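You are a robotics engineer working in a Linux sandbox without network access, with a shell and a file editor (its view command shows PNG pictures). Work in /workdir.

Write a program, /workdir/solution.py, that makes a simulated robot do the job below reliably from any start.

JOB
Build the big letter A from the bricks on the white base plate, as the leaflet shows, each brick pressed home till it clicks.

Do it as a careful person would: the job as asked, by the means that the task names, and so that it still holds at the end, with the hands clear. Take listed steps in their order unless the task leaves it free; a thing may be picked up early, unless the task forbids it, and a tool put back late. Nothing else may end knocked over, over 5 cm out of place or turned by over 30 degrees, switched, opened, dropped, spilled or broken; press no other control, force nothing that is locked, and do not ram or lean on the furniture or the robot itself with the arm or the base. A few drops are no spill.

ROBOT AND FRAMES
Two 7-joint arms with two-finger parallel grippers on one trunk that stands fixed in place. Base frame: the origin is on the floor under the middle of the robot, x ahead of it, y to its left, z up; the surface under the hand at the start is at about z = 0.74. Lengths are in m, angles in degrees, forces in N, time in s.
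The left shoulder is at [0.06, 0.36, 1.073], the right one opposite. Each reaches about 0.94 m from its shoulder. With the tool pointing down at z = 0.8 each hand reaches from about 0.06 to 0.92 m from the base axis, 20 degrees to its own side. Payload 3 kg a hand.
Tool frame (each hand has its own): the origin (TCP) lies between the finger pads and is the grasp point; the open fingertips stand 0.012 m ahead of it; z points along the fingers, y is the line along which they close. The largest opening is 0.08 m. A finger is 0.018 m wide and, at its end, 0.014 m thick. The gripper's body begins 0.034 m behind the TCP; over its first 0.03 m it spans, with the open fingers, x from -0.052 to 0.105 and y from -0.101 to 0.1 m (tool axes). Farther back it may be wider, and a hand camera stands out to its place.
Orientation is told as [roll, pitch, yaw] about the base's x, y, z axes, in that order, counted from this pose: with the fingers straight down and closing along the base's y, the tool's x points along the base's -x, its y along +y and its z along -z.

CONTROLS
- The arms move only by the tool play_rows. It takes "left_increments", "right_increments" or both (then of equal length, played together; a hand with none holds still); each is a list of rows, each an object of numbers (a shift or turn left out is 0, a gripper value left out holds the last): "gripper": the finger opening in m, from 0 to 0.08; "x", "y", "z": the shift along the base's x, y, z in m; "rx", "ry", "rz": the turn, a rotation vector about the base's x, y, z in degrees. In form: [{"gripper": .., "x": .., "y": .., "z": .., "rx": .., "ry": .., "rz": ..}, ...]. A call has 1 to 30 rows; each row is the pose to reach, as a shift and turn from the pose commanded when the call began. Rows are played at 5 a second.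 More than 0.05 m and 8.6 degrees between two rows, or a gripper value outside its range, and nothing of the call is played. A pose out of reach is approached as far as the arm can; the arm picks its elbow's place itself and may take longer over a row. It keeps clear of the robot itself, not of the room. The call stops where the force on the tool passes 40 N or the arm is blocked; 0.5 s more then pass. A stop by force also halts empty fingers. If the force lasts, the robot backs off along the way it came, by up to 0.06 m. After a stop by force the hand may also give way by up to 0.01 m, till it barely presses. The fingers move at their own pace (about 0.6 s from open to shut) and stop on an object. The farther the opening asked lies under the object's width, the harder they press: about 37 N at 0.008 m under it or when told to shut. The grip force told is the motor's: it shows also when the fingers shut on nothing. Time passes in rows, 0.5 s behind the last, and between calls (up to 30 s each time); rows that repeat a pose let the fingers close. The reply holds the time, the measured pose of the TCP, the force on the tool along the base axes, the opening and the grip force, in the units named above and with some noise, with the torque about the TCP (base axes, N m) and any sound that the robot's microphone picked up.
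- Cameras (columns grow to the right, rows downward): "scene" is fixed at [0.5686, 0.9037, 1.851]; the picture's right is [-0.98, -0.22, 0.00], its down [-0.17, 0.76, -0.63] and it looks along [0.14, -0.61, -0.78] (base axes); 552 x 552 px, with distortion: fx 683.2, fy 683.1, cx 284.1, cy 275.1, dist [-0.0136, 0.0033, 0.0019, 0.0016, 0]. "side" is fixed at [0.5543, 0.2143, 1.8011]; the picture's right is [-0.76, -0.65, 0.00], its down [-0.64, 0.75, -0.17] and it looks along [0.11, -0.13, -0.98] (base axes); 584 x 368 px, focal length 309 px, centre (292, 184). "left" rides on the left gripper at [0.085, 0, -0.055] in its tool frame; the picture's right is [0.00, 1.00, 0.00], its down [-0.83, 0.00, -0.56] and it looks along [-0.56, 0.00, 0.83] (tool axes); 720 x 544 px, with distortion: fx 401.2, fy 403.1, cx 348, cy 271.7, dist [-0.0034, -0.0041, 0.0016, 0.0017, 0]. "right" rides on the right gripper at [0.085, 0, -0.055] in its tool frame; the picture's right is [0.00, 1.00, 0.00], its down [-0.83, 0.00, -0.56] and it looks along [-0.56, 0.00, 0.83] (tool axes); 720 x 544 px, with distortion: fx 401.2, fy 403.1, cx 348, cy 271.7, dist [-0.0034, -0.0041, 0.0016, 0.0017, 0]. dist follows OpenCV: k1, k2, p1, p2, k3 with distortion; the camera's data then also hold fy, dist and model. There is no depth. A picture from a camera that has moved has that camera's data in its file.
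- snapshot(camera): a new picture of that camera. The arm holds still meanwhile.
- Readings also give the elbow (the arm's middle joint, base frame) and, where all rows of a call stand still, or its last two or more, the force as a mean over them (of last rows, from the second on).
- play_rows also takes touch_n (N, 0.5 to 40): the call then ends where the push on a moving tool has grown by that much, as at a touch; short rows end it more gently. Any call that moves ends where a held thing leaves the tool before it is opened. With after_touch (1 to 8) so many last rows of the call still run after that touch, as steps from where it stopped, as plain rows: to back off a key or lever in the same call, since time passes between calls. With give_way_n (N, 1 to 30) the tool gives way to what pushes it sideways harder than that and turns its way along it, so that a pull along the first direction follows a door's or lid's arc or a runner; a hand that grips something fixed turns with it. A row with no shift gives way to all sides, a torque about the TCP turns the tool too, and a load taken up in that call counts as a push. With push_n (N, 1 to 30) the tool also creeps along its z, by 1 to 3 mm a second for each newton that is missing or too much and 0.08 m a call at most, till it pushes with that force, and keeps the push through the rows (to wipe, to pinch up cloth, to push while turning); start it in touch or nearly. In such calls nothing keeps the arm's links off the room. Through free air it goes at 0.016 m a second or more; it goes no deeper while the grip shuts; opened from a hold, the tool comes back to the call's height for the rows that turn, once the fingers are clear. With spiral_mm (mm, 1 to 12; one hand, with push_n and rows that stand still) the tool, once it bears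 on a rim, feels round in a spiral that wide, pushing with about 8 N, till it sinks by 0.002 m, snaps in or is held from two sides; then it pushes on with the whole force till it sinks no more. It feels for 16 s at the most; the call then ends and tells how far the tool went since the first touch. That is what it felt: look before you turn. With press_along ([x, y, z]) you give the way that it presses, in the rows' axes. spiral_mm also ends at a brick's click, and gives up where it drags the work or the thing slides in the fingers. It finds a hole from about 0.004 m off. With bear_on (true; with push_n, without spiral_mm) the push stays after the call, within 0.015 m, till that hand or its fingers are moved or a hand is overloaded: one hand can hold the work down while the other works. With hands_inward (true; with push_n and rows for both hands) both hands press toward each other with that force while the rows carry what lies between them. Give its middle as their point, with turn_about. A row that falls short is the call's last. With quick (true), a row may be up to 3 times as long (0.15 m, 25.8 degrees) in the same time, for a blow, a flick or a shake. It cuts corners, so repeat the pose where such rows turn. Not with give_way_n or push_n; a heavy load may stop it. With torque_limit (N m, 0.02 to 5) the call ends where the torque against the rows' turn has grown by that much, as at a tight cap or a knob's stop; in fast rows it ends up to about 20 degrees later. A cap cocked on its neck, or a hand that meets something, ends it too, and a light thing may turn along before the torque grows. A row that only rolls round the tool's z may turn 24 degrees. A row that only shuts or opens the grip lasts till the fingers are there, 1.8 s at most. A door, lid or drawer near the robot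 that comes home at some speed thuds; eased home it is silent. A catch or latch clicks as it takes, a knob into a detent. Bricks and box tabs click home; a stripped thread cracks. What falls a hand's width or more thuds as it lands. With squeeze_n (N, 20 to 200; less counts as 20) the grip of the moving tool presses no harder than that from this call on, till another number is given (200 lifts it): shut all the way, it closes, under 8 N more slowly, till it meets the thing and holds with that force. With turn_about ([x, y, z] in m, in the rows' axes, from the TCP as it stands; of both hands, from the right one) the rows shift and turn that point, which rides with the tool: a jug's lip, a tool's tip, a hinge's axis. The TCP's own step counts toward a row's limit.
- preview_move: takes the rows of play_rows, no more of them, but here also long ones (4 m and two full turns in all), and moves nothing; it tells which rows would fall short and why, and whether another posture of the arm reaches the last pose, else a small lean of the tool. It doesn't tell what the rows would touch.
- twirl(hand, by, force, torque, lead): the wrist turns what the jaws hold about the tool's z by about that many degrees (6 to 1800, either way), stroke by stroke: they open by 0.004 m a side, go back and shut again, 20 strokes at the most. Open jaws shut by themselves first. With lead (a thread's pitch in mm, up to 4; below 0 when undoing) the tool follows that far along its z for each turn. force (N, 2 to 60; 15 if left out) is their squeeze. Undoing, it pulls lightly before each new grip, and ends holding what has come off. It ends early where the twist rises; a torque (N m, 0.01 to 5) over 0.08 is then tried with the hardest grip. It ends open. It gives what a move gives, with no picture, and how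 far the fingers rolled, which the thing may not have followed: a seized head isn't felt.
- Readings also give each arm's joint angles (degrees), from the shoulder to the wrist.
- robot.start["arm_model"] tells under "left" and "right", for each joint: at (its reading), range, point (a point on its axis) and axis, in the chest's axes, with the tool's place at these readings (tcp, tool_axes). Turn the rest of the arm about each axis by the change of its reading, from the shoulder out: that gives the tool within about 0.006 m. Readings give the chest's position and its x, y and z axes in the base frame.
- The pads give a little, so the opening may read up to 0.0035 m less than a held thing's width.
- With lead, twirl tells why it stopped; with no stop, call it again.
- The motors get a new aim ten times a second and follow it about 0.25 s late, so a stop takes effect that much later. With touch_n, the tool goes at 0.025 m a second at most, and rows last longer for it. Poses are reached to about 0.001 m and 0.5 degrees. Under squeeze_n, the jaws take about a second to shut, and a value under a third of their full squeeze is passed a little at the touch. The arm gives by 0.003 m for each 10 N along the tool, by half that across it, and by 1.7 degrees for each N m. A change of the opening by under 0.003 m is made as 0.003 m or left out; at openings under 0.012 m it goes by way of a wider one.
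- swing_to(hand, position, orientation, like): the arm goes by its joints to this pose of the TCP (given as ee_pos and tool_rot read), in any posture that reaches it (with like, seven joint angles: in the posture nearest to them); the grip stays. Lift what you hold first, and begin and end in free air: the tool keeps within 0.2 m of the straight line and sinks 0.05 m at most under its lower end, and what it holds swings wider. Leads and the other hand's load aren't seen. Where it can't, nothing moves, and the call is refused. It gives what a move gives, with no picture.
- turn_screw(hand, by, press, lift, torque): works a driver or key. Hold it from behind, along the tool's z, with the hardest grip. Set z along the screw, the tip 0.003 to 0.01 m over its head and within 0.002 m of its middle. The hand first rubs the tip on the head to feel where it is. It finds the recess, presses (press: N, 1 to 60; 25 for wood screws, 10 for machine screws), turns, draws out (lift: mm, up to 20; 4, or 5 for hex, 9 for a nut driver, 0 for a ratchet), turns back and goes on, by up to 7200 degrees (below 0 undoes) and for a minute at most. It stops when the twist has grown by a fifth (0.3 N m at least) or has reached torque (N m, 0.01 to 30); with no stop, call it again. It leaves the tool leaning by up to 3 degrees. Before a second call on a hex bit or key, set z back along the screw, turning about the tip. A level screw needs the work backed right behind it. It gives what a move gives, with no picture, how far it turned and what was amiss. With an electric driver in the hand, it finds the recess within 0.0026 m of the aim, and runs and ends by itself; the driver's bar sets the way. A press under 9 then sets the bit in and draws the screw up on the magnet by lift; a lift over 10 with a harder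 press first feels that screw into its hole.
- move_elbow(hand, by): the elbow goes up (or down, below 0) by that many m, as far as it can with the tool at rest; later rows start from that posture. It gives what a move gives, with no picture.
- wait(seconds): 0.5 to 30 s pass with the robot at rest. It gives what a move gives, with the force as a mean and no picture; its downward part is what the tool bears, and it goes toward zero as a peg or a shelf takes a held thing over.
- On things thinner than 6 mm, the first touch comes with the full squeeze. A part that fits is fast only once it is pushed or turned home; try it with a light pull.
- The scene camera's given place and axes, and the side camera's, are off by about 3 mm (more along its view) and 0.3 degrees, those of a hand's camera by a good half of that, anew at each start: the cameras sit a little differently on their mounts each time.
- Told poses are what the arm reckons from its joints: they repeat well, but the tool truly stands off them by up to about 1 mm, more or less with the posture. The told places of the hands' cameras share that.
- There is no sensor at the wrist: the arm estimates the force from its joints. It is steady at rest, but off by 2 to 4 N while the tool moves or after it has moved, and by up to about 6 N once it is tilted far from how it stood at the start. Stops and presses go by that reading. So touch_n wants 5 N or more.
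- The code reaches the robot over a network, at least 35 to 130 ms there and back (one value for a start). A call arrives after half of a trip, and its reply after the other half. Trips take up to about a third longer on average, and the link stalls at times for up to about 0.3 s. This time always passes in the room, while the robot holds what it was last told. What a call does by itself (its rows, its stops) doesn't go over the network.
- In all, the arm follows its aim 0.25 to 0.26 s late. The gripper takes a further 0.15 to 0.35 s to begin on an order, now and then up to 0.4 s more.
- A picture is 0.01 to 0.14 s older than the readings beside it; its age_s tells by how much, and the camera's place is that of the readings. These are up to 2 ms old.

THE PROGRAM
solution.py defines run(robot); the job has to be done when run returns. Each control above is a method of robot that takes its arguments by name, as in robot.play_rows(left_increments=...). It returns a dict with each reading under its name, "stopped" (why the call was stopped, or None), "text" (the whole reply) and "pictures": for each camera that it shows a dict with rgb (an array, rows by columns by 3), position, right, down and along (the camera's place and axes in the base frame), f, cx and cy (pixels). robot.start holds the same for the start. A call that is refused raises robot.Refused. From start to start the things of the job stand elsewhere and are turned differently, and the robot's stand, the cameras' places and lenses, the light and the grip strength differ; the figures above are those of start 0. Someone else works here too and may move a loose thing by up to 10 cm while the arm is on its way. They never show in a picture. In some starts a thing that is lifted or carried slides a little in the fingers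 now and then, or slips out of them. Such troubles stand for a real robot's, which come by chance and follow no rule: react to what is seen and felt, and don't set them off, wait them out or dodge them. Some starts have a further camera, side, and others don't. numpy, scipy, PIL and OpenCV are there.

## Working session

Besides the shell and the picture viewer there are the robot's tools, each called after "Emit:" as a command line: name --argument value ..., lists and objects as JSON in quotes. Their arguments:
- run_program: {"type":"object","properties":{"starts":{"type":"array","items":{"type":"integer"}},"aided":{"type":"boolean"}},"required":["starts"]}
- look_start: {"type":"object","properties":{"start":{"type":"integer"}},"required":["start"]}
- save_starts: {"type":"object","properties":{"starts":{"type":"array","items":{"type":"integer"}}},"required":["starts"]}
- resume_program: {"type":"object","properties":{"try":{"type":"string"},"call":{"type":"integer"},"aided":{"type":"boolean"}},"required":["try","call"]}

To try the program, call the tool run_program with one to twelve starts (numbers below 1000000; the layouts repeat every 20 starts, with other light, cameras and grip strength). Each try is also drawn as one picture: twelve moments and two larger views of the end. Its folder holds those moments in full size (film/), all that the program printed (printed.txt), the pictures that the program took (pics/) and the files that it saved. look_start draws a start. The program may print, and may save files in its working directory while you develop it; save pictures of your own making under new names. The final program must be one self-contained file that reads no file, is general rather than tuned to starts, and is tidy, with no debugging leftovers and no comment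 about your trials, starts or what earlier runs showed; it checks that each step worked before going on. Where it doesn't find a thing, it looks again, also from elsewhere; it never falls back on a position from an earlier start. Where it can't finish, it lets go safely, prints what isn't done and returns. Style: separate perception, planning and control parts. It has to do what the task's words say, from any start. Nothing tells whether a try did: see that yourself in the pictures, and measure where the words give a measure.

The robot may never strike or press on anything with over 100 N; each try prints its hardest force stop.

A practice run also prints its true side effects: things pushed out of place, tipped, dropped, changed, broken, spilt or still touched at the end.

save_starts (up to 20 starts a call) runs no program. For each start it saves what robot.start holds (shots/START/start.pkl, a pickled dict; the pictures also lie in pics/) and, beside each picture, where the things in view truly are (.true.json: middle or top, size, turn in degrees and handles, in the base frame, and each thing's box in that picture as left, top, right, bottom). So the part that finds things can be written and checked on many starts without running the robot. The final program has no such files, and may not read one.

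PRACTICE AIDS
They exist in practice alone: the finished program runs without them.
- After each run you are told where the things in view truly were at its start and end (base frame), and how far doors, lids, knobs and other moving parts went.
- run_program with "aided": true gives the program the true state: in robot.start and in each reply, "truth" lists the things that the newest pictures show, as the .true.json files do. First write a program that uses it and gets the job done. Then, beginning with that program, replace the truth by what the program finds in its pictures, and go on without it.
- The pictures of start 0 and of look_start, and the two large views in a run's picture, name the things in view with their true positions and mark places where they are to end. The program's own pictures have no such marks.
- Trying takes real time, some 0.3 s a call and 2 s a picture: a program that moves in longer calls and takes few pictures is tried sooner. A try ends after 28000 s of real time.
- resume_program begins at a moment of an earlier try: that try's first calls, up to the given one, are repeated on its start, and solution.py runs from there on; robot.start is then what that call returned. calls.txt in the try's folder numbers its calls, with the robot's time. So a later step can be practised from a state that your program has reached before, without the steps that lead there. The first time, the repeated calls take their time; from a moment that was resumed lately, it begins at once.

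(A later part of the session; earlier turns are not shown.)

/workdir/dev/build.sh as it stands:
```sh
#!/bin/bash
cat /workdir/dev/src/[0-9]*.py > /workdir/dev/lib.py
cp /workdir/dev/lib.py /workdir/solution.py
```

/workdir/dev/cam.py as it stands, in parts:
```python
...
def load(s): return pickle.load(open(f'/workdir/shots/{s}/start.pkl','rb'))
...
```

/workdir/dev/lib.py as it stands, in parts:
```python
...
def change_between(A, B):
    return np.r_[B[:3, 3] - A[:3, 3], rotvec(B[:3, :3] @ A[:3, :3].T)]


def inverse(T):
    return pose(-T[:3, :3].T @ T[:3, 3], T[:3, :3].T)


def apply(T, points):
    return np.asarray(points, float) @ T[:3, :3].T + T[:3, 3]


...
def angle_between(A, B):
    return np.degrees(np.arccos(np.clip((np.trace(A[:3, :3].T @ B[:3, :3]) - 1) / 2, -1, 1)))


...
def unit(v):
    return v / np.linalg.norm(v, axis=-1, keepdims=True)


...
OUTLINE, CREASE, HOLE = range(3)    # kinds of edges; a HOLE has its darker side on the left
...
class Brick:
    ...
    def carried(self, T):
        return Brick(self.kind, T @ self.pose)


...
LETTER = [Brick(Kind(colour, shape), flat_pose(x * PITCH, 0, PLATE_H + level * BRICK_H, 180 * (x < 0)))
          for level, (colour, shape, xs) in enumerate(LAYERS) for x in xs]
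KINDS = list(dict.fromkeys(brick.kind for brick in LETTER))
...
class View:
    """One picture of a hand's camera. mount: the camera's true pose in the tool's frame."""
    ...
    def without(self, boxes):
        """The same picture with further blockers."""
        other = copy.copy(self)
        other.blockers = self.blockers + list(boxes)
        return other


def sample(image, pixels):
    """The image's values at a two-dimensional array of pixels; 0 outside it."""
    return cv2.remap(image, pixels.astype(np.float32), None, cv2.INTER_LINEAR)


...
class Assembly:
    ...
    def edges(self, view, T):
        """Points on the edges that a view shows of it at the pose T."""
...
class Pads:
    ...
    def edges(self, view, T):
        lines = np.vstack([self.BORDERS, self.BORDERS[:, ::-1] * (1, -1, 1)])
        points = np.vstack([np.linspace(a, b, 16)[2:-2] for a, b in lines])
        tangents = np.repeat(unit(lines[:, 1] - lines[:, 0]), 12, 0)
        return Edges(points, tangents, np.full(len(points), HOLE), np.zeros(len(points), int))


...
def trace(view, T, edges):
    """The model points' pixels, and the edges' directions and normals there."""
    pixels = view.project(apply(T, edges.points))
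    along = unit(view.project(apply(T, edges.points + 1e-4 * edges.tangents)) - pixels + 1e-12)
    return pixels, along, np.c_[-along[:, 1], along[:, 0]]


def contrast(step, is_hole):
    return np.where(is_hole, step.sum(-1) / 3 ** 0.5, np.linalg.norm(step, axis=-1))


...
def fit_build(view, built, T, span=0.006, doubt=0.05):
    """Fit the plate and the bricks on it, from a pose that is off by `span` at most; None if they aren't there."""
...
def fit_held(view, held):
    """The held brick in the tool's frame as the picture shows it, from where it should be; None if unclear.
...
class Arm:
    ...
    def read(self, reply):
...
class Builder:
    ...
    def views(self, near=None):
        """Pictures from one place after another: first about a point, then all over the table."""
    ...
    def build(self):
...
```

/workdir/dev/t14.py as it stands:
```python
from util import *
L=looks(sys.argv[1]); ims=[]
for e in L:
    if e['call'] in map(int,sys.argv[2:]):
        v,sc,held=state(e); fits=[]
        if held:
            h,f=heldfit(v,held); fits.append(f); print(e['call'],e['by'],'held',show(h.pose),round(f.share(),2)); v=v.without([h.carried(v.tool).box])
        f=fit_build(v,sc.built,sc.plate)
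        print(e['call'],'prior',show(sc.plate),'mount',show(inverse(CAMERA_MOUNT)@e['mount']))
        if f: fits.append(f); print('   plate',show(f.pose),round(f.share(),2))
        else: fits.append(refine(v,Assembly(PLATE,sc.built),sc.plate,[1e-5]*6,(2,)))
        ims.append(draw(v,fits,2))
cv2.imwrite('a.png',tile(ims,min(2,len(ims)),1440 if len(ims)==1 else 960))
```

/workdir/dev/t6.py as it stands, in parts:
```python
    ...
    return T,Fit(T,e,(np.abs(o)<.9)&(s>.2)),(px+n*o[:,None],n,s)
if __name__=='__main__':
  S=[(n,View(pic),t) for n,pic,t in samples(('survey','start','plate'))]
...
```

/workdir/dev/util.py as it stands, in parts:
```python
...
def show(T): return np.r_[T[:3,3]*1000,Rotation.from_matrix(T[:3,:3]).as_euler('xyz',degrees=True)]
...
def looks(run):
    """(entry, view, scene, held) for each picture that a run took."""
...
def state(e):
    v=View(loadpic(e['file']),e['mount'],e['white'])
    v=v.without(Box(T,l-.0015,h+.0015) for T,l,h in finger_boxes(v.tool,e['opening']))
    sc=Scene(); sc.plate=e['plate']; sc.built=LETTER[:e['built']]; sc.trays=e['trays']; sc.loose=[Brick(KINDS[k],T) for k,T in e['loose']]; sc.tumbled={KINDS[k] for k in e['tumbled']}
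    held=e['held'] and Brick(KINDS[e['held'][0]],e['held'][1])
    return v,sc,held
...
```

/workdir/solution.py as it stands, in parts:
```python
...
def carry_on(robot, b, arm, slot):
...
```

```bash
cd /workdir/dev
cat > t15.py <<'EOF'
# seated pictures -> residual of seen seat vs tool
from util import *
import lib
def seated(runs):
    for run in runs:
        L=looks(run)
        for a,b,c in zip(L,L[1:],L[2:]):
            if a['by']=='set_on' and b['by']=='set_on' and c['by'] in('confirm','work_on') and c['built']==b['built']+1: yield run,a,b
RUNS=[os.path.basename(r) for r in sorted(glob.glob('/workdir/runs/018_*')+glob.glob('/workdir/runs/021_*'))]
def residual(e,a=None):
    v,sc,held=state(e); slot=LETTER[e['built']]
    h=lib.fit_held(v,held)
    if h is None: return None
    f=lib.fit_build(v.without([h.carried(v.tool).box]),sc.built,sc.plate,0.003,1.0)
    if f is None: return None
    goal=slot.carried(f.pose).pose
    now=min([goal@half@inverse(h.pose) for half in slot.shape.turns],key=lambda T:angle_between(T,v.tool))
    R=v.tool[:3,:3]; x=unit(R[:,0]-R[2,0]*Z); B=np.c_[x,np.cross(-Z,x),-Z]
    mid=apply(h.pose,(0,0,0))
    return np.r_[1000*(apply(now,mid)-apply(v.tool,mid))@B,change_between(v.tool,now)[3:]@B]
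def job(x):
    run,a,b=x; return run,b['built'],b['call'],residual(b)
def table(out):
    out=[o for o in out if not(o[0].endswith('44') or (o[0].endswith('42') and o[1]==15))]
    print('unfit',[(o[0][-2:],o[1]) for o in out if o[3] is None]); out=[o for o in out if o[3] is not None]
    def line(n,sel):
        r=np.array([o[3] for o in sel]); print(f'{n:14} {len(r):3} med',np.median(r,0),'mad',1.48*np.median(abs(r-np.median(r,0)),0),'max',abs(r).max(0))
    for k in KINDS: line(k.colour+k.shape.name,[o for o in out if LETTER[o[1]].kind==k])
    plain=[o for o in out if o[1]<14]
    line('plate',[o for o in out if o[1]<2]); line('plain',plain)
    print('per run x',{r[-2:]:round(float(np.median([o[3][0] for o in plain if o[0]==r])),2) for r in RUNS if any(o[0]==r for o in plain)})
    return out
def main():
    import multiprocessing as mp
    cv2.setNumThreads(1)
    with mp.Pool(2) as p: return table(p.map(job,list(seated(RUNS))))
if __name__=='__main__': pickle.dump(main(),open('res.pkl','wb'))
EOF
export OMP_NUM_THREADS=1 OPENBLAS_NUM_THREADS=1; time timeout 550 python t15.py | grep -v ^alias
```

```text
unfit [('14', 8), ('21', 15), ('40', 10), ('40', 12), ('41', 3), ('41', 12), ('42', 14), ('45', 2), ('47', 2), ('47', 15)]
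blue2x3         51 med [ 0.35 -0.02  0.04  0.05 -0.03 -0.  ] mad [0.18 0.05 0.17 0.14 0.16 0.1 ] max [0.77 0.17 1.06 0.46 0.59 0.41]
orange2x3       46 med [ 0.1  -0.04  0.11 -0.01  0.07 -0.03] mad [0.15 0.09 0.13 0.13 0.25 0.08] max [0.5  0.13 0.43 0.35 0.61 0.42]
red2x3          26 med [ 0.36 -0.03  0.07  0.08  0.02  0.03] mad [0.16 0.09 0.2  0.16 0.16 0.14] max [0.59 0.23 0.3  0.38 0.45 0.61]
green2x3        26 med [ 0.33 -0.03 -0.02  0.02  0.02 -0.04] mad [0.17 0.06 0.14 0.18 0.22 0.1 ] max [0.61 0.22 0.37 0.39 0.43 0.4 ]
yellow2x10       2 med [-0.45  0.    0.57  0.51  0.25  0.03] mad [0.61 0.06 0.3  0.45 0.25 0.03] max [0.86 0.04 0.77 0.81 0.41 0.05]
pink2x6         12 med [ 0.14 -0.04  0.43  0.03  0.41  0.01] mad [0.05 0.1  0.08 0.23 0.08 0.14] max [0.22 0.15 0.81 0.46 0.63 0.15]
pinksloped 2x2  19 med [ 0.26 -0.05  0.17  0.1   0.08  0.07] mad [0.09 0.17 0.2  0.23 0.52 0.22] max [ 8.25  0.91  1.28  0.66 33.01  0.93]
plate           28 med [ 0.41 -0.02 -0.04  0.06 -0.06 -0.  ] mad [0.2  0.06 0.09 0.15 0.12 0.09] max [0.77 0.11 0.21 0.4  0.52 0.17]
plain          163 med [ 0.23 -0.03  0.07  0.02  0.03 -0.01] mad [0.19 0.07 0.19 0.16 0.22 0.1 ] max [0.86 0.23 1.06 0.81 0.63 0.61]
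per run x {'14': 0.18, '15': 0.29, '21': 0.28, '30': 0.19, '40': 0.17, '41': 0.24, '42': 0.22, '43': 0.33, '45': 0.27, '46': 0.23, '47': 0.27, '48': 0.64, '49': 0.2, '56': 0.19}
real	0m24.838s
user	0m46.534s
sys	0m0.925s
```

```bash
cd /workdir/dev; export OMP_NUM_THREADS=1 OPENBLAS_NUM_THREADS=1; cat > t16.py <<'EOF'
import t15, lib, sys
from util import *
G=float(sys.argv[1])
def find_edges(view, T, edges, reach):
    pixels, along, normals = trace(view, T, edges)
    steps = np.arange(-reach - 1, reach + 1.01, 0.5)
    lines = pixels[:, None] + steps[:, None] * normals[:, None]
    profile = sum(sample(view.rgb, np.clip(lines + k * along[:, None], 0, view.size - 1)) for k in (-1, 0, 1)) / 3
    lin = sum(sample(view.lin, np.clip(lines + k * along[:, None], 0, view.size - 1)) for k in (-1, 0, 1)) / 3
    level = np.maximum(profile.mean((1,2)),10)[:,None,None]
    profile2 = lin/(G*level**(G-1))
    strength = contrast(profile2[:, 2:] - profile2[:, :-2], (edges.kinds == HOLE)[:, None])
    left, here, right = strength[:, :-2], strength[:, 1:-1], strength[:, 2:]
    steps = steps[2:-2]
    peaks = np.where((here >= left) & (here > right), np.sqrt(np.maximum(here, 0)), 0)
    best = np.argmax(peaks * np.exp(-0.5 * (steps / (0.8 * reach)) ** 2), 1)
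    rows = np.arange(len(best))
    left, here, right = left[rows, best], here[rows, best], right[rows, best]
    offsets = steps[best] + 0.25 * np.clip((right - left) / np.maximum(2 * here - left - right, 1e-6), -1, 1)
    brightness = np.clip(profile.mean((1, 2)) / 100, 0.15, 1)
    return pixels, normals, offsets, np.clip((peaks[rows, best] ** 2 / brightness ** 0.5 - 2.0) / 8.0, 0, 1)
lib.find_edges=find_edges
old=View.__init__
def init(self,picture,*a):
    old(self,picture,*a); self.lin=cv2.GaussianBlur(np.asarray(picture['rgb'],np.float32)**G,(0,0),0.7)
View.__init__=init
t15.main()
EOF
for g in 1.6 2.2; do timeout 250 python t16.py $g | grep -v ^alias; done
```

```text
unfit [('14', 8), ('30', 2), ('40', 10), ('40', 12), ('41', 3), ('41', 12), ('42', 14), ('45', 2), ('47', 2), ('47', 15), ('49', 8), ('56', 2)]
blue2x3         51 med [ 0.32 -0.02  0.11  0.04 -0.01  0.  ] mad [0.15 0.05 0.18 0.14 0.24 0.1 ] max [0.69 0.16 0.95 0.49 0.89 0.41]
orange2x3       44 med [ 0.16 -0.03  0.09  0.    0.08 -0.03] mad [0.15 0.07 0.12 0.11 0.24 0.08] max [0.52 0.13 0.43 0.33 0.58 0.54]
red2x3          26 med [ 0.26 -0.02  0.12  0.06  0.08 -0.01] mad [0.19 0.08 0.16 0.15 0.16 0.13] max [0.48 0.19 0.39 0.36 0.36 0.41]
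green2x3        26 med [ 0.21 -0.02  0.04  0.04  0.03 -0.02] mad [0.12 0.04 0.14 0.18 0.22 0.13] max [0.61 0.17 0.46 0.43 0.41 0.38]
yellow2x10       1 med [-0.06  0.06  0.44  0.26  0.09  0.03] mad [0. 0. 0. 0. 0. 0.] max [0.06 0.06 0.44 0.26 0.09 0.03]
pink2x6         12 med [ 0.13 -0.04  0.37  0.02  0.4   0.  ] mad [0.04 0.09 0.1  0.26 0.07 0.13] max [0.18 0.15 0.69 0.45 0.62 0.17]
pinksloped 2x2  20 med [ 0.25 -0.05  0.2   0.12  0.04  0.02] mad [0.09 0.17 0.16 0.23 0.42 0.2 ] max [12.78  0.88  1.37  0.59 43.64  0.85]
plate           28 med [ 0.34 -0.03  0.03  0.06 -0.07  0.02] mad [0.13 0.05 0.12 0.12 0.2  0.1 ] max [0.69 0.11 0.22 0.47 0.71 0.39]
plain          160 med [ 0.21 -0.02  0.12  0.04  0.07 -0.01] mad [0.16 0.06 0.16 0.16 0.24 0.11] max [0.69 0.19 0.95 0.49 0.89 0.54]
per run x {'14': 0.18, '15': 0.17, '21': 0.2, '30': 0.2, '40': 0.14, '41': 0.24, '42': 0.18, '43': 0.28, '45': 0.25, '46': 0.25, '47': 0.23, '48': 0.53, '49': 0.26, '56': 0.12}
unfit [('14', 8), ('21', 15), ('30', 2), ('40', 10), ('40', 12), ('40', 15), ('41', 12), ('42', 14), ('45', 2), ('46', 2), ('47', 2), ('47', 4), ('49', 5), ('49', 8), ('56', 2)]
blue2x3         51 med [ 0.26 -0.02  0.12  0.03 -0.01  0.02] mad [0.17 0.05 0.15 0.12 0.26 0.12] max [0.59 0.15 1.01 0.5  0.86 0.36]
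orange2x3       44 med [ 0.21 -0.04  0.07  0.02  0.11 -0.02] mad [0.16 0.06 0.14 0.11 0.18 0.09] max [0.62 0.11 0.39 0.35 0.65 0.57]
red2x3          24 med [ 0.19 -0.01  0.16  0.06  0.07 -0.02] mad [0.14 0.08 0.17 0.16 0.19 0.13] max [0.5  0.17 0.46 0.39 0.4  0.35]
green2x3        26 med [ 0.12 -0.02  0.1   0.07  0.04  0.01] mad [0.08 0.04 0.15 0.19 0.18 0.11] max [0.49 0.14 0.56 0.43 0.44 0.38]
yellow2x10       1 med [-0.07  0.05  0.49  0.32  0.09  0.04] mad [0. 0. 0. 0. 0. 0.] max [0.07 0.05 0.49 0.32 0.09 0.04]
pink2x6         12 med [ 0.11 -0.05  0.34  0.02  0.37 -0.01] mad [0.04 0.06 0.12 0.3  0.07 0.12] max [0.15 0.17 0.6  0.44 0.61 0.18]
pinksloped 2x2  19 med [ 0.22 -0.04  0.22  0.07  0.07  0.09] mad [0.1  0.16 0.14 0.19 0.43 0.22] max [ 7.9   0.84  1.16  0.68 33.06  0.47]
plate           28 med [ 0.32 -0.02  0.05  0.07 -0.05  0.02] mad [0.12 0.06 0.11 0.13 0.2  0.11] max [0.59 0.12 0.22 0.5  0.69 0.35]
plain          158 med [ 0.18 -0.02  0.12  0.03  0.09 -0.01] mad [0.17 0.06 0.15 0.15 0.22 0.11] max [0.62 0.17 1.01 0.5  0.86 0.57]
per run x {'14': 0.17, '15': 0.13, '21': 0.15, '30': 0.16, '40': 0.18, '41': 0.23, '42': 0.11, '43': 0.28, '45': 0.27, '46': 0.14, '47': 0.2, '48': 0.42, '49': 0.15, '56': 0.12}
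```

```bash
cd /workdir/dev; cat > t17.py <<'EOF'
from util import *
import re
rows=[]
for run in sorted(glob.glob('/workdir/runs/021_*')):
    run=os.path.basename(run)
    if run.endswith('44'): continue
    L=looks(run); N=open(f'/workdir/runs/{run}/notes.txt').read().split('\n')
    ready=[a for a,b in zip(L,L[1:]) if a['by']=='set_on' and b['by']=='set_on']
    idx=[i for i,l in enumerate(N) if l.strip().startswith('touch')]
    assert len(idx)==len(ready),(run,len(idx),len(ready))
    vec=lambda l:[np.array(x.split(),float) for x in re.findall(r'\[([^\]]*)\]',l)]
    for e,i in zip(ready,idx):
        p=json.load(open(e['file'].replace('.png','.json'))); y=np.array(p['right']); x=np.cross(y,-Z)
        t=vec(N[i]); r=vec(N[i-1]) if 'seen seat' in N[i-1] else [np.zeros(3),np.zeros(3)]
        err=np.array([t[0]@x,t[0]@y])-0.3*r[0][:2]+[0.25,0]
        pr=[]
        for l in N[i+1:]:
            if 'eased' in l: break
            if 'pressed' in l: v=vec(l); pr.append(f"{v[0][2]:.1f}@{v[2][2]:.0f}"+'!'*('CLICK' in l))
        rows.append((np.hypot(*err),run[-2:],e['built'],err,t[0][2],t[1][2],' '.join(pr)))
rows.sort(key=lambda r:r[0])
print('touch heights by error:',[(round(np.mean([r[0] for r in rows[i:i+20]]),2),round(np.mean([r[4] for r in rows[i:i+20]]),2)) for i in range(0,len(rows),20)])
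for r in rows:
    if r[0]>0.8 or r[4]>4.0 or not r[6].endswith('!'): print(f'{r[0]:.2f}',*r[1:])
print(len(rows), np.std([r[3] for r in rows],0), np.mean([r[3] for r in rows],0))
import collections
for run in sorted({r[1] for r in rows}): print(run,'click force for 6 studs',[int(r[6].split('@')[-1][:-1]) for r in rows if r[1]==run and r[2] in(0,1,2,3,6,7,9,10,11,12) and r[6].endswith('!')])
EOF
python t17.py
```

```text
touch heights by error: [(np.float64(0.14), np.float64(3.57)), (np.float64(0.24), np.float64(3.88)), (np.float64(0.33), np.float64(3.72)), (np.float64(0.41), np.float64(3.88)), (np.float64(0.48), np.float64(3.66)), (np.float64(0.6), np.float64(3.8)), (np.float64(0.76), np.float64(3.81)), (np.float64(0.93), np.float64(3.97))]
0.12 45 2 [ 0.11 -0.04] 4.5 0.3 0.8@12!
0.16 47 3 [ 0.16 -0.02] 4.3 -0.0 0.0@16!
0.18 47 11 [ 0.18 -0.01] 4.2 -0.1 3.1@18 0.9@19!
0.19 47 12 [0.15 0.11] 5.0 0.2 0.9@12!
0.20 56 15 [0.19 0.06] 5.5 -0.2 5.3@11 1.2@9 1.2@15 1.2@19 1.1@23 1.0@28
0.22 47 8 [0.04 0.22] 4.6 0.0 4.1@27 4.0@31 3.8@37
0.25 41 12 [-0.11  0.22] 4.7 -0.1 4.6@17 4.6@22 4.5@27 4.4@31 4.2@36
0.26 47 9 [ 0.11 -0.23] 4.5 -0.2 4.0@18 1.1@19!
0.26 47 4 [-0.13  0.22] 4.4 -0.0 4.3@13 4.1@18 4.1@23 3.8@29 -1.1@24 -1.6@28
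0.28 45 5 [-0.26 -0.12] 4.4 -0.1 1.3@10 0.3@20!
0.32 41 13 [ 0.06 -0.31] 4.4 0.0 3.8@22 0.8@22!
0.33 49 11 [ 0.25 -0.22] 4.4 -0.0 1.5@15 1.1@18 0.2@23!
0.33 49 5 [0.16 0.29] 4.9 -0.1 4.5@12 4.5@16 4.5@21 4.4@25 -0.9@20!
0.36 49 12 [0.11 0.34] 4.1 0.0 3.4@18 0.8@16!
0.36 42 8 [-0.35  0.09] 4.7 0.2 3.3@25 3.2@28 3.2@34 0.8@34 0.7@35 0.6@37
0.37 40 8 [ 0.13 -0.35] 4.2 0.1 3.8@26 3.6@32 3.5@35
0.38 47 13 [-0.36  0.12] 4.1 0.0 0.7@21 0.5@26!
0.38 43 4 [-0.15  0.35] 4.7 -0.0 4.6@11 4.4@17 4.3@22 4.3@28 4.2@33 -7.1@17!
0.41 56 8 [ 0.3  -0.28] 3.9 0.1 3.5@21 3.2@25 3.1@28 3.1@32 2.0@34 1.0@34
0.41 52 0 [-0.05  0.41] 4.7 0.1 4.5@20 4.4@25 1.1@1
0.42 45 13 [-0.03 -0.42] 4.1 -0.2 0.6@0!
0.43 49 4 [0.14 0.4 ] 4.5 0.0 1.7@11 0.4@15!
0.43 49 0 [0.06 0.42] 4.5 0.0 1.0@13 0.4@17!
0.43 45 8 [ 0.32 -0.3 ] 3.7 0.1 3.2@28 3.1@33 2.8@36
0.45 40 13 [ 0.05 -0.44] 4.4 -0.2 3.9@17 3.6@22 0.8@22!
0.45 46 8 [ 0.44 -0.08] 4.0 0.1 3.5@25 3.3@28 2.5@33 -0.5@31 -5.9@24 -6.0@31
0.45 42 5 [0.45 0.06] 4.1 -0.2 3.8@12 3.8@16 3.6@8 -0.5@18!
0.47 49 8 [-0.26  0.4 ] 3.7 -0.0 3.1@25 3.0@30 2.9@34 0.4@34 0.3@35 0.2@36
0.52 52 0 [0.4  0.33] 4.0 -0.1 3.9@21 3.7@26 0.7@26 0.7@35 0.7@34 0.7@36
0.55 46 9 [0.42 0.35] 4.6 0.1 4.4@18 4.3@21 4.2@27 4.2@30 4.0@35 4.0@35
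0.61 43 8 [-0.6  -0.13] 5.9 -0.2 4.8@26 2.7@27 2.7@33 2.7@36
0.62 42 1 [-0.23  0.58] 4.2 0.2 2.7@15 -0.0@16!
0.62 49 13 [ 0.62 -0.06] 4.2 0.1 3.3@24 0.6@21!
0.68 46 5 [0.25 0.63] 4.3 0.1 4.3@13 4.3@19 4.3@23 4.3@30 3.6@31 -4.4@23!
0.76 47 4 [-0.52  0.55] 4.6 -0.1 4.3@14 4.2@19 4.3@24 -1.2@17 -2.5@23!
0.77 47 4 [0.66 0.39] 4.0 -0.1 4.0@13 4.0@18 4.0@24 1.0@2
0.77 52 0 [0.75 0.19] 4.3 0.2 4.3@19 4.2@25 -0.0@21 -0.0@29 -0.0@33 -0.0@37
0.80 45 6 [0.75 0.28] 3.7 -0.3 0.2@18!
0.81 45 3 [0.5  0.63] 3.7 -0.2 0.4@14!
0.82 52 0 [ 0.82 -0.09] 4.3 -0.0 4.0@20 3.9@26 1.4@0
0.82 40 3 [0.59 0.57] 3.6 -0.0 2.7@16 0.3@15!
0.82 40 9 [0.8 0.2] 4.7 0.1 4.6@20 4.5@24 4.5@28 4.3@34 4.3@36
0.82 42 15 [0.67 0.48] 3.7 0.2 
0.83 40 7 [ 0.82 -0.13] 3.7 -0.1 3.1@16 0.4@16!
0.83 45 7 [-0.03  0.83] 3.7 0.2 0.4@19!
0.84 46 3 [0.74 0.39] 3.4 0.0 0.3@15!
0.84 46 1 [-0.14 -0.83] 4.1 0.1 4.0@19 3.9@26 -0.9@2!
0.84 40 2 [0.62 0.57] 3.5 0.1 1.0@14 0.3@19!
0.87 47 5 [0.43 0.76] 4.4 -0.1 4.3@16 4.3@22 4.3@28 -3.3@18 -3.4@24 -4.5@28
0.89 40 15 [0.87 0.21] 3.4 -0.0 1.4@9 0.8@11!
0.92 42 12 [0.85 0.36] 4.3 -0.1 4.2@17 0.0@17!
0.93 43 2 [0.91 0.18] 4.4 -0.2 4.4@18 4.4@24 1.1@1
0.93 46 2 [-0.93  0.12] 3.8 0.1 2.9@16 0.3@16!
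0.95 41 10 [0.94 0.13] 4.0 -0.0 3.2@18 0.6@18!
1.02 43 3 [-0.01 -1.02] 4.3 -0.0 4.2@20 4.1@26 0.1@24 0.1@32 0.1@36
1.27 48 1 [ 1.27 -0.13] 4.4 -0.2 4.0@17 3.9@21 3.8@27 3.8@33 3.7@34 3.7@3
152 [0.36 0.32] [0.18 0.05]
40 click force for 6 studs [19, 19, 18, 16, 17, 17, 13, 15, 16, 19]
41 click force for 6 studs [13, 20, 12, 19, 18, 17, 20, 15, 18]
42 click force for 6 studs [27, 14, 14, 25, 16, 19, 16, 17, 13, 17]
43 click force for 6 studs [24, 18, 17, 16, 16, 13]
45 click force for 6 studs [12, 27, 28, 27, 14, -1, 19, 18, 14, 19]
46 click force for 6 studs [15, 19, 16, 22, 18, 17, 14, 15, 2, 16]
47 click force for 6 studs [17, 16, 19, 12, 15, 15, 19, 12, 16, 16]
48 click force for 6 studs [-1, 18, 27]
49 click force for 6 studs [15, 14, 23, 16, 17, 18, 18, 17, 15, 14]
52 click force for 6 studs []
56 click force for 6 studs [13, 19, 28, 18, 26, 18, 17, 16, 13, 16]
```

```bash
cd /workdir/dev; awk '/yellow 2x10 brick: /{f=1} f' ../runs/021_start43/notes.txt | head -16 | cut -c1-150; echo; grep -v -E "missing|preview|would" ../runs/021_start44/notes.txt | head -34 | cut -c1-140
```

```text
[247] yellow 2x10 brick: left BUILD cost 0.2 open 0.056 hold [ 0.  0. 18.] from [0.633 0.379 0.761] tilt 0 to [ 0.614 -0.004  0.84 ] tilt 0
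[253]     hover 0.94 420 plate moved [ 0.1  0.3 -0.5] 0.0
    ready: held True build False
    touch              [ 0.7 -0.5  5.9] [-0.1 -0.1 -0.2] [-0.9  0.3  1.6]  stop
    pressed            [ 1.5 -0.6  4.8] [-0.3 -0.3 -0.2] [-6.6  3.3 26.4]  
    pressed            [ 2.3 -1.1  2.7] [-0.2 -0.5 -0.2] [-4.9  4.2 27.1]  
    pressed            [ 2.4 -1.1  2.7] [-0.2 -0.6 -0.2] [-5.7  5.3 33.1]  
    pressed            [ 2.4 -1.1  2.7] [-0.3 -0.6 -0.2] [-8.4  6.3 35.9]  
    eased              [ 2.4 -0.6  2.7] [-0.2 -0.5 -0.2] [0.9 0.3 1.7]  
    after: held True build False
[265]     caught? None None
    pressed            [ 0.5 -0.1  6. ] [-0.3 -0.3 -0. ] [-2.3  2.5 16.4]  
    pressed            [ 0.5 -0.1  6. ] [-0.3 -0.4 -0. ] [-4.6  3.8 21.7]  
    pressed            [ 0.8 -0.   6.1] [-0.3 -0.5 -0. ] [-6.4  4.9 26.9]  
    pressed            [ 1.2 -0.5  6. ] [-0.4 -0.6 -0. ] [-7.2  6.1 31.9]  
    pressed            [ 1.3 -0.6  6. ] [-0.4 -0.7 -0. ] [-8.4  6.3 36.6]  

[14] blue 2x3 brick: right BUILD cost 0.2 open 0.056 hold [ 0.  0. 18.] from [ 0.542 -0.327  0.762] tilt 0 to [ 0.534 -0.031  0.764] tilt 0
[20]     hover 0.95 472 plate moved [-0.5  0.6 -0.4] 0.2
[20] SETBACK the blue 2x3 brick can't be built in as it is held
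    laid               [ 0.5 -0.4  0.1] [ 0.1 -0.   0.2] [ 0.4 -0.6 -0.4]  stop
[27]     short 1.6 0.1 
[34] blue 2x3 brick: right BUILD cost 0.2 open 0.056 hold [ 0.  0. 18.] from [ 0.687 -0.097  0.757] tilt 0 to [ 0.533 -0.03   0.764] tilt 0
[40]     hover None None plate moved [0. 0. 0.] 0.0
[47]     hover None None plate moved [0. 0. 0.] 0.0
[51] SETBACK the blue 2x3 brick can't be built in as it is held
    laid               [0.7 0.1 0. ] [ 0.2 -0.  -0. ] [ 1.1 -1.1 -2. ]  stop
[66] blue 2x3 brick: right BUILD cost 0.2 open 0.056 hold [ 0.  0. 18.] from [ 0.657 -0.096  0.757] tilt 0 to [ 0.527 -0.016  0.765] tilt 0
[72]     hover None None plate moved [0. 0. 0.] 0.0
[79]     hover None None plate moved [0. 0. 0.] 0.0
[86]     hover None None plate moved [0. 0. 0.] 0.0
[93]     hover None None plate moved [0. 0. 0.] 0.0
[97] SETBACK the blue 2x3 brick didn't click home
    laid               [ 0.9  0.3 -0.2] [-0.1  0.1  0.1] [ 0.8 -0.6  0. ]  stop
[112] blue 2x3 brick: right BUILD cost 0.2 open 0.056 hold [ 0.  0. 18.] from [ 0.656 -0.097  0.757] tilt 0 to [ 0.527 -0.015  0.766] tilt 0
[113]     short 1.6 0.3 
[118]     hover None None plate moved [0. 0. 0.] 0.0
[124]     short 1.6 0.4 
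[125]     hover None None plate moved [0. 0. 0.] 0.0
[132]     hover None None plate moved [0. 0. 0.] 0.0
[139]     hover None None plate moved [0. 0. 0.] 0.0
[142]     short 1.6 0.2 
[143] SETBACK the blue 2x3 brick didn't click home
    laid               [ 0.8 -0.3  0. ] [-0.1  0.1 -0.2] [-0.6 -0.5 -0.2]  stop
[151]     short 1.8 0.0 
[158] blue 2x3 brick: right BUILD cost 0.2 open 0.056 hold [ 0.  0. 18.] from [ 0.657 -0.097  0.757] tilt 0 to [ 0.527 -0.016  0.765] tilt 0
[164]     hover None None plate moved [0. 0. 0.] 0.0
[167]     short 1.7 0.3 
[171]     hover None None plate moved [0. 0. 0.] 0.0
[176]     short 1.5 0.3 
[178]     hover None None plate moved [0. 0. 0.] 0.0
```

```bash
cd /workdir/dev; python - <<'EOF'
from util import *
L=looks('021_start44')
for e in L[:26]: print(e['call'],e['by'],e['plate'] is not None and show(e['plate']))
EOF
head -12 ../runs/021_start44/alias.txt; python t14.py 021_start44 20 40 | grep -v alias; cp a.png b.png; python t14.py 021_start43 253 255 | grep -v alias; python -c "
import cv2,numpy as np; cv2.imwrite('a.png',np.vstack([cv2.imread('b.png'),cv2.imread('a.png')]))"
```

```text
3 views False
6 views [594.85   6.76 740.4    0.1   -0.12  29.93]
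10 approach [596.15   5.12 740.07  -0.11   0.02  29.77]
13 approach [596.15   5.12 740.07  -0.11   0.02  29.77]
20 hover [596.15   5.12 740.07  -0.11   0.02  29.77]
23 lay_down [595.68   5.71 739.65   0.04  -0.02  29.74]
30 approach [595.68   5.71 739.65   0.04  -0.02  29.74]
33 approach [595.68   5.71 739.65   0.04  -0.02  29.74]
40 hover [595.68   5.71 739.65   0.04  -0.02  29.74]
44 views [595.68   5.71 739.65   0.04  -0.02  29.74]
47 hover [589.85  19.74 741.09   0.06   0.39  29.65]
51 views [589.85  19.74 741.09   0.06   0.39  29.65]
55 lay_down [589.61  20.   740.99   0.22   0.42  29.67]
62 approach [589.61  20.   740.99   0.22   0.42  29.67]
65 approach [589.61  20.   740.99   0.22   0.42  29.67]
72 hover [589.61  20.   740.99   0.22   0.42  29.67]
76 views [589.61  20.   740.99   0.22   0.42  29.67]
79 hover [589.53  20.32 741.     0.17   0.36  29.66]
83 views [589.53  20.32 741.     0.17   0.36  29.66]
86 hover [589.6   20.23 741.05   0.19   0.31  29.66]
90 views [589.6   20.23 741.05   0.19   0.31  29.66]
93 hover [589.83  20.13 741.06   0.2    0.38  29.67]
97 views [589.83  20.13 741.06   0.2    0.38  29.67]
101 lay_down [589.66  20.11 741.06   0.25   0.43  29.64]
108 approach [589.66  20.11 741.06   0.25   0.43  29.64]
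111 approach [589.66  20.11 741.06   0.25   0.43  29.64]
0 0.008 [(648, 13), (574, 39), (622, 88), (494, 197), (489, 159)]
0 0.008 [(645, 16), (623, 87), (574, 39), (490, 158), (491, 200)]
0 0.006 [(741, 51), (667, 109), (684, 124), (610, 236), (572, 178)]
0 0.006 [(472, 24), (297, 81), (308, 206), (322, 185), (315, 190)]
0 0.006 [(440, 481), (480, 438), (401, 494), (612, 250), (355, 563)]
0 0.006 [(655, 240), (711, 207), (594, 304), (432, 402), (435, 457)]
0 0.006 [(657, 238), (711, 207), (596, 302), (440, 394), (435, 457)]
0 0.006 [(656, 239), (713, 205), (595, 300), (436, 398), (437, 455)]
0 0.006 [(654, 241), (709, 209), (600, 298), (430, 404), (435, 457)]
0 0.006 [(662, 233), (717, 201), (602, 296), (442, 392), (443, 449)]
0 0.006 [(660, 235), (714, 204), (601, 297), (438, 396), (438, 454)]
0 0.006 [(654, 241), (711, 207), (593, 302), (433, 401), (433, 459)]
20 hover held [  -0.07   -0.1    16.45  179.86   -0.73 -179.95] 0.9
20 prior [596.15   5.12 740.07  -0.11   0.02  29.77] mount [-1.1   0.16 -0.16 -0.   -0.02 -0.08]
   plate [595.68   5.71 739.65   0.04  -0.02  29.74] 0.95
40 hover held [  -0.01   -0.1    16.47  179.82   -0.22 -179.87] 0.9
40 prior [595.68   5.71 739.65   0.04  -0.02  29.74] mount [-1.1   0.16 -0.16 -0.   -0.02 -0.08]
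253 hover held [   0.09   -0.03   16.53 -179.9    -0.04    0.01] 0.9
253 prior [613.79  -3.94 738.87  -0.07  -0.21 154.92] mount [ 0.27  0.31  0.38  0.   -0.03 -0.09]
   plate [613.84  -3.59 738.36  -0.08  -0.18 154.93] 0.94
255 set_on held [  0.07   0.03  16.58 180.    -0.05   0.01] 0.91
255 prior [613.84  -3.59 738.36  -0.08  -0.18 154.93] mount [ 0.27  0.31  0.38  0.   -0.03 -0.09]
```

View /workdir/dev/a.png

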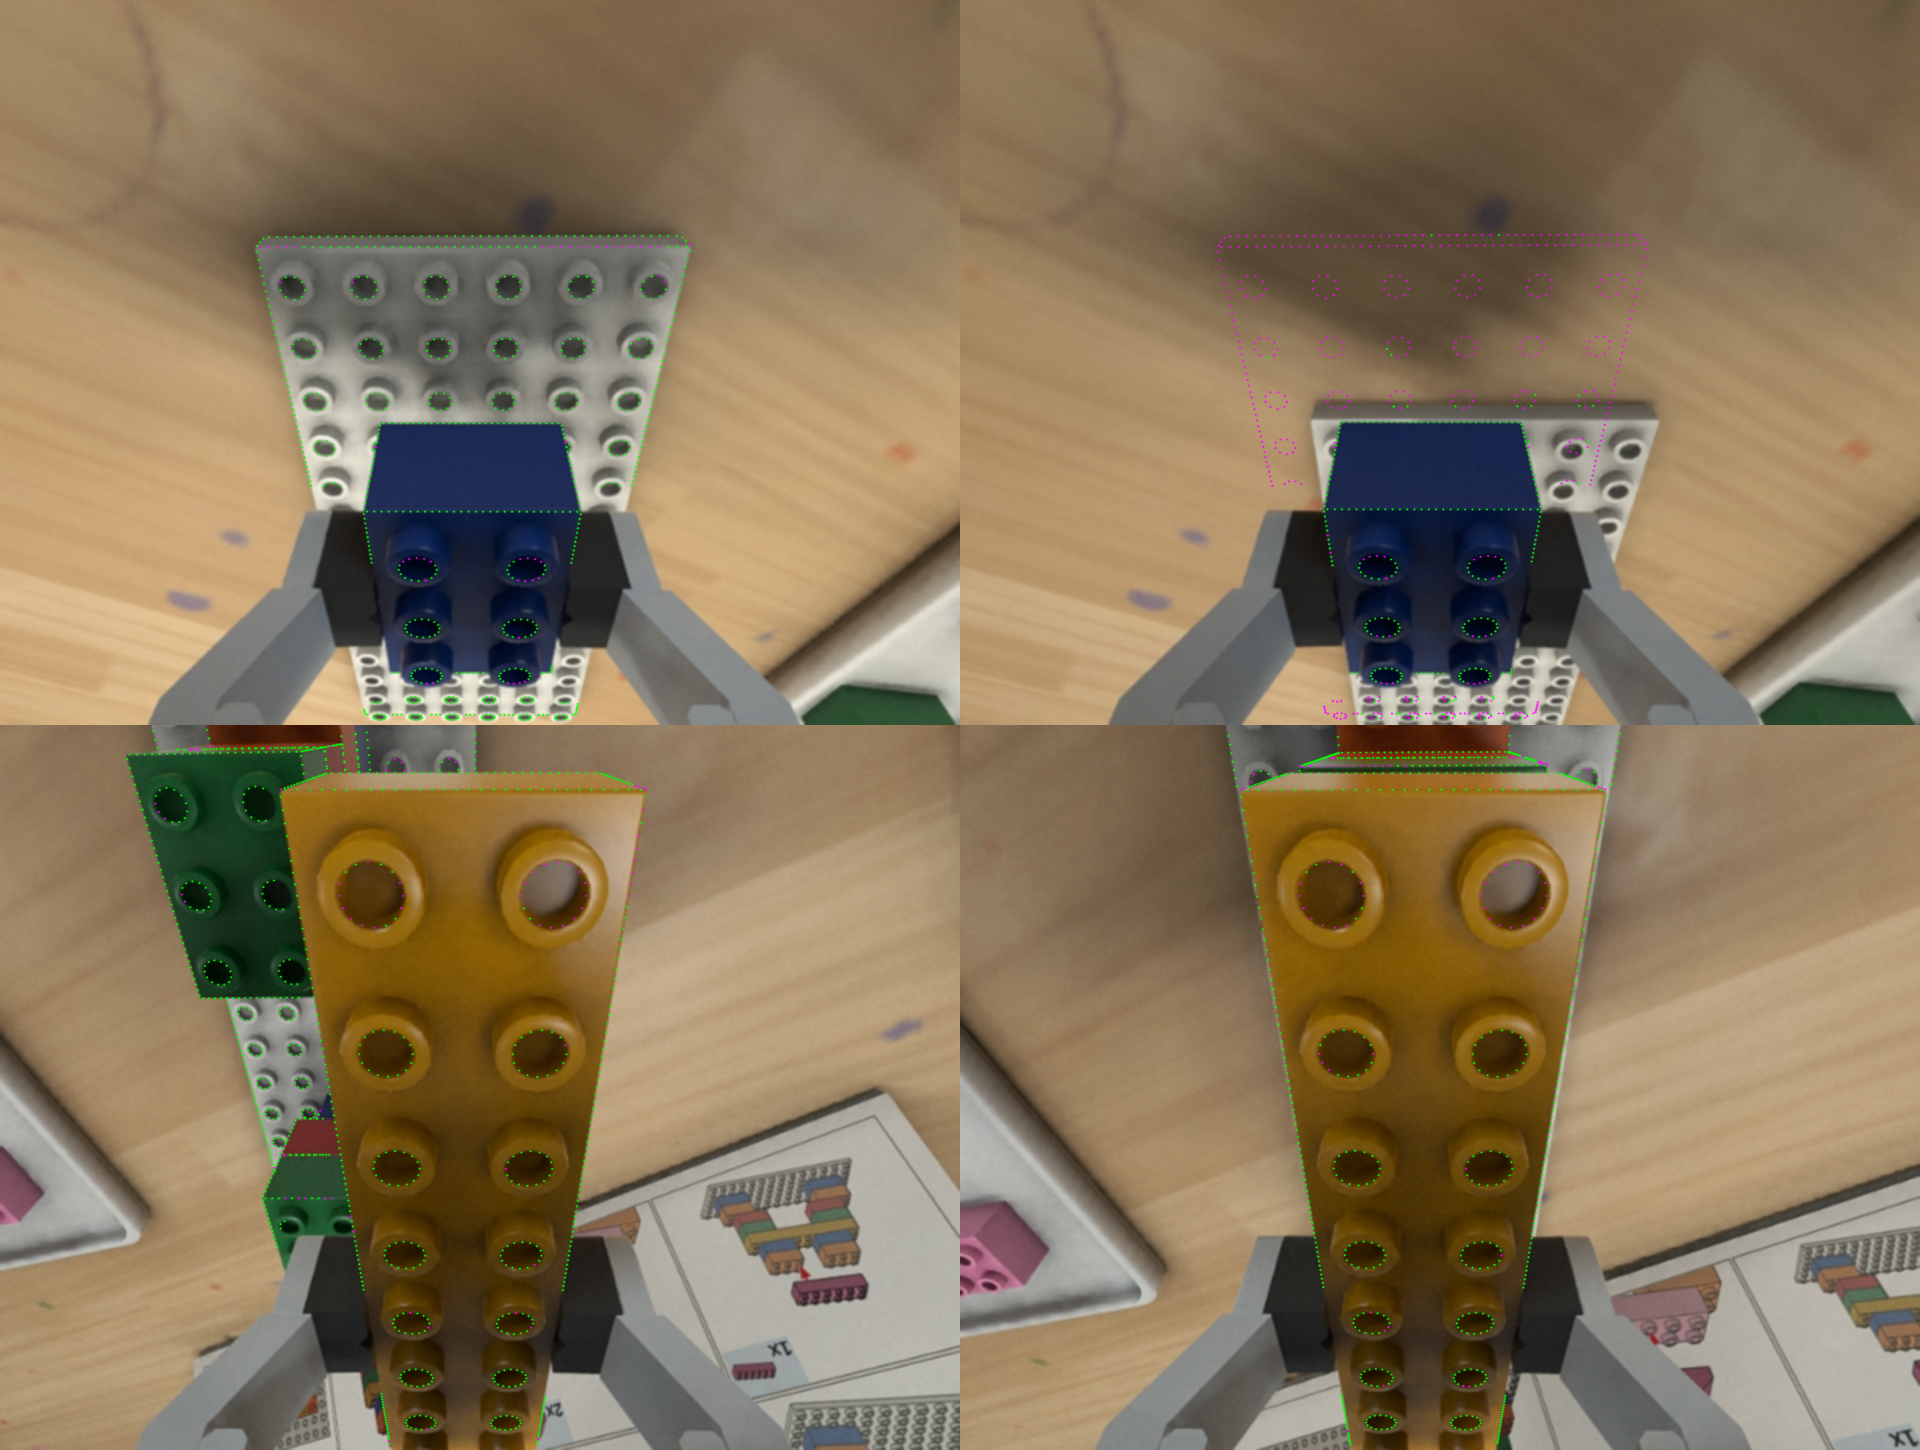

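```bash
cd /workdir/dev
python t14.py 021_start56 452 454 | grep -v alias; cp a.png b.png; python t14.py 021_start42 409 411 | grep -v alias; python -c "
import cv2,numpy as np
a,b=cv2.imread('b.png'),cv2.imread('a.png')
c=lambda im,i:cv2.resize(im[250:725,240+960*i:720+960*i],None,fx=2,fy=2)
cv2.imwrite('a.png',np.vstack([np.hstack([c(a,0),c(a,1)]),np.hstack([c(b,0),c(b,1)])])[::1])"; python - <<'EOF'
import cv2; im=cv2.imread('/workdir/dev/a.png'); cv2.imwrite('/workdir/dev/a.png',cv2.resize(im,None,fx=.75,fy=.75,interpolation=cv2.INTER_AREA))
EOF
```

```text
452 hover held [  2.55  -0.02  16.94 179.88   1.33  -0.14] 0.97
452 prior [709.78 -91.17 739.83   0.13   0.04 146.61] mount [ 0.15 -0.71 -0.35  0.    0.02  0.05]
   plate [709.92 -91.29 739.46   0.17  -0.07 146.63] 0.95
454 set_on held [  1.83  -0.01  17.07 179.74  -1.39  -0.27] 0.83
454 prior [709.92 -91.29 739.46   0.17  -0.07 146.63] mount [ 0.15 -0.71 -0.35  0.    0.02  0.05]
   plate [710.1  -91.43 738.8    0.2   -0.09 146.61] 0.91
409 hover held [ -2.02   0.01  16.54 180.    -0.4  179.85] 0.9
409 prior [622.54  -6.33 739.93  -0.21   0.37 -20.17] mount [ 0.57 -0.82  1.67 -0.   -0.05 -0.11]
   plate [622.27  -6.42 740.25  -0.22   0.39 -20.21] 0.82
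411 set_on held [  -1.47    0.02   16.9  -180.     -1.89  179.86] 0.68
411 prior [622.27  -6.42 740.25  -0.22   0.39 -20.21] mount [ 0.57 -0.82  1.67 -0.   -0.05 -0.11]
   plate [622.12  -6.34 740.03  -0.21   0.43 -20.19] 0.73
```

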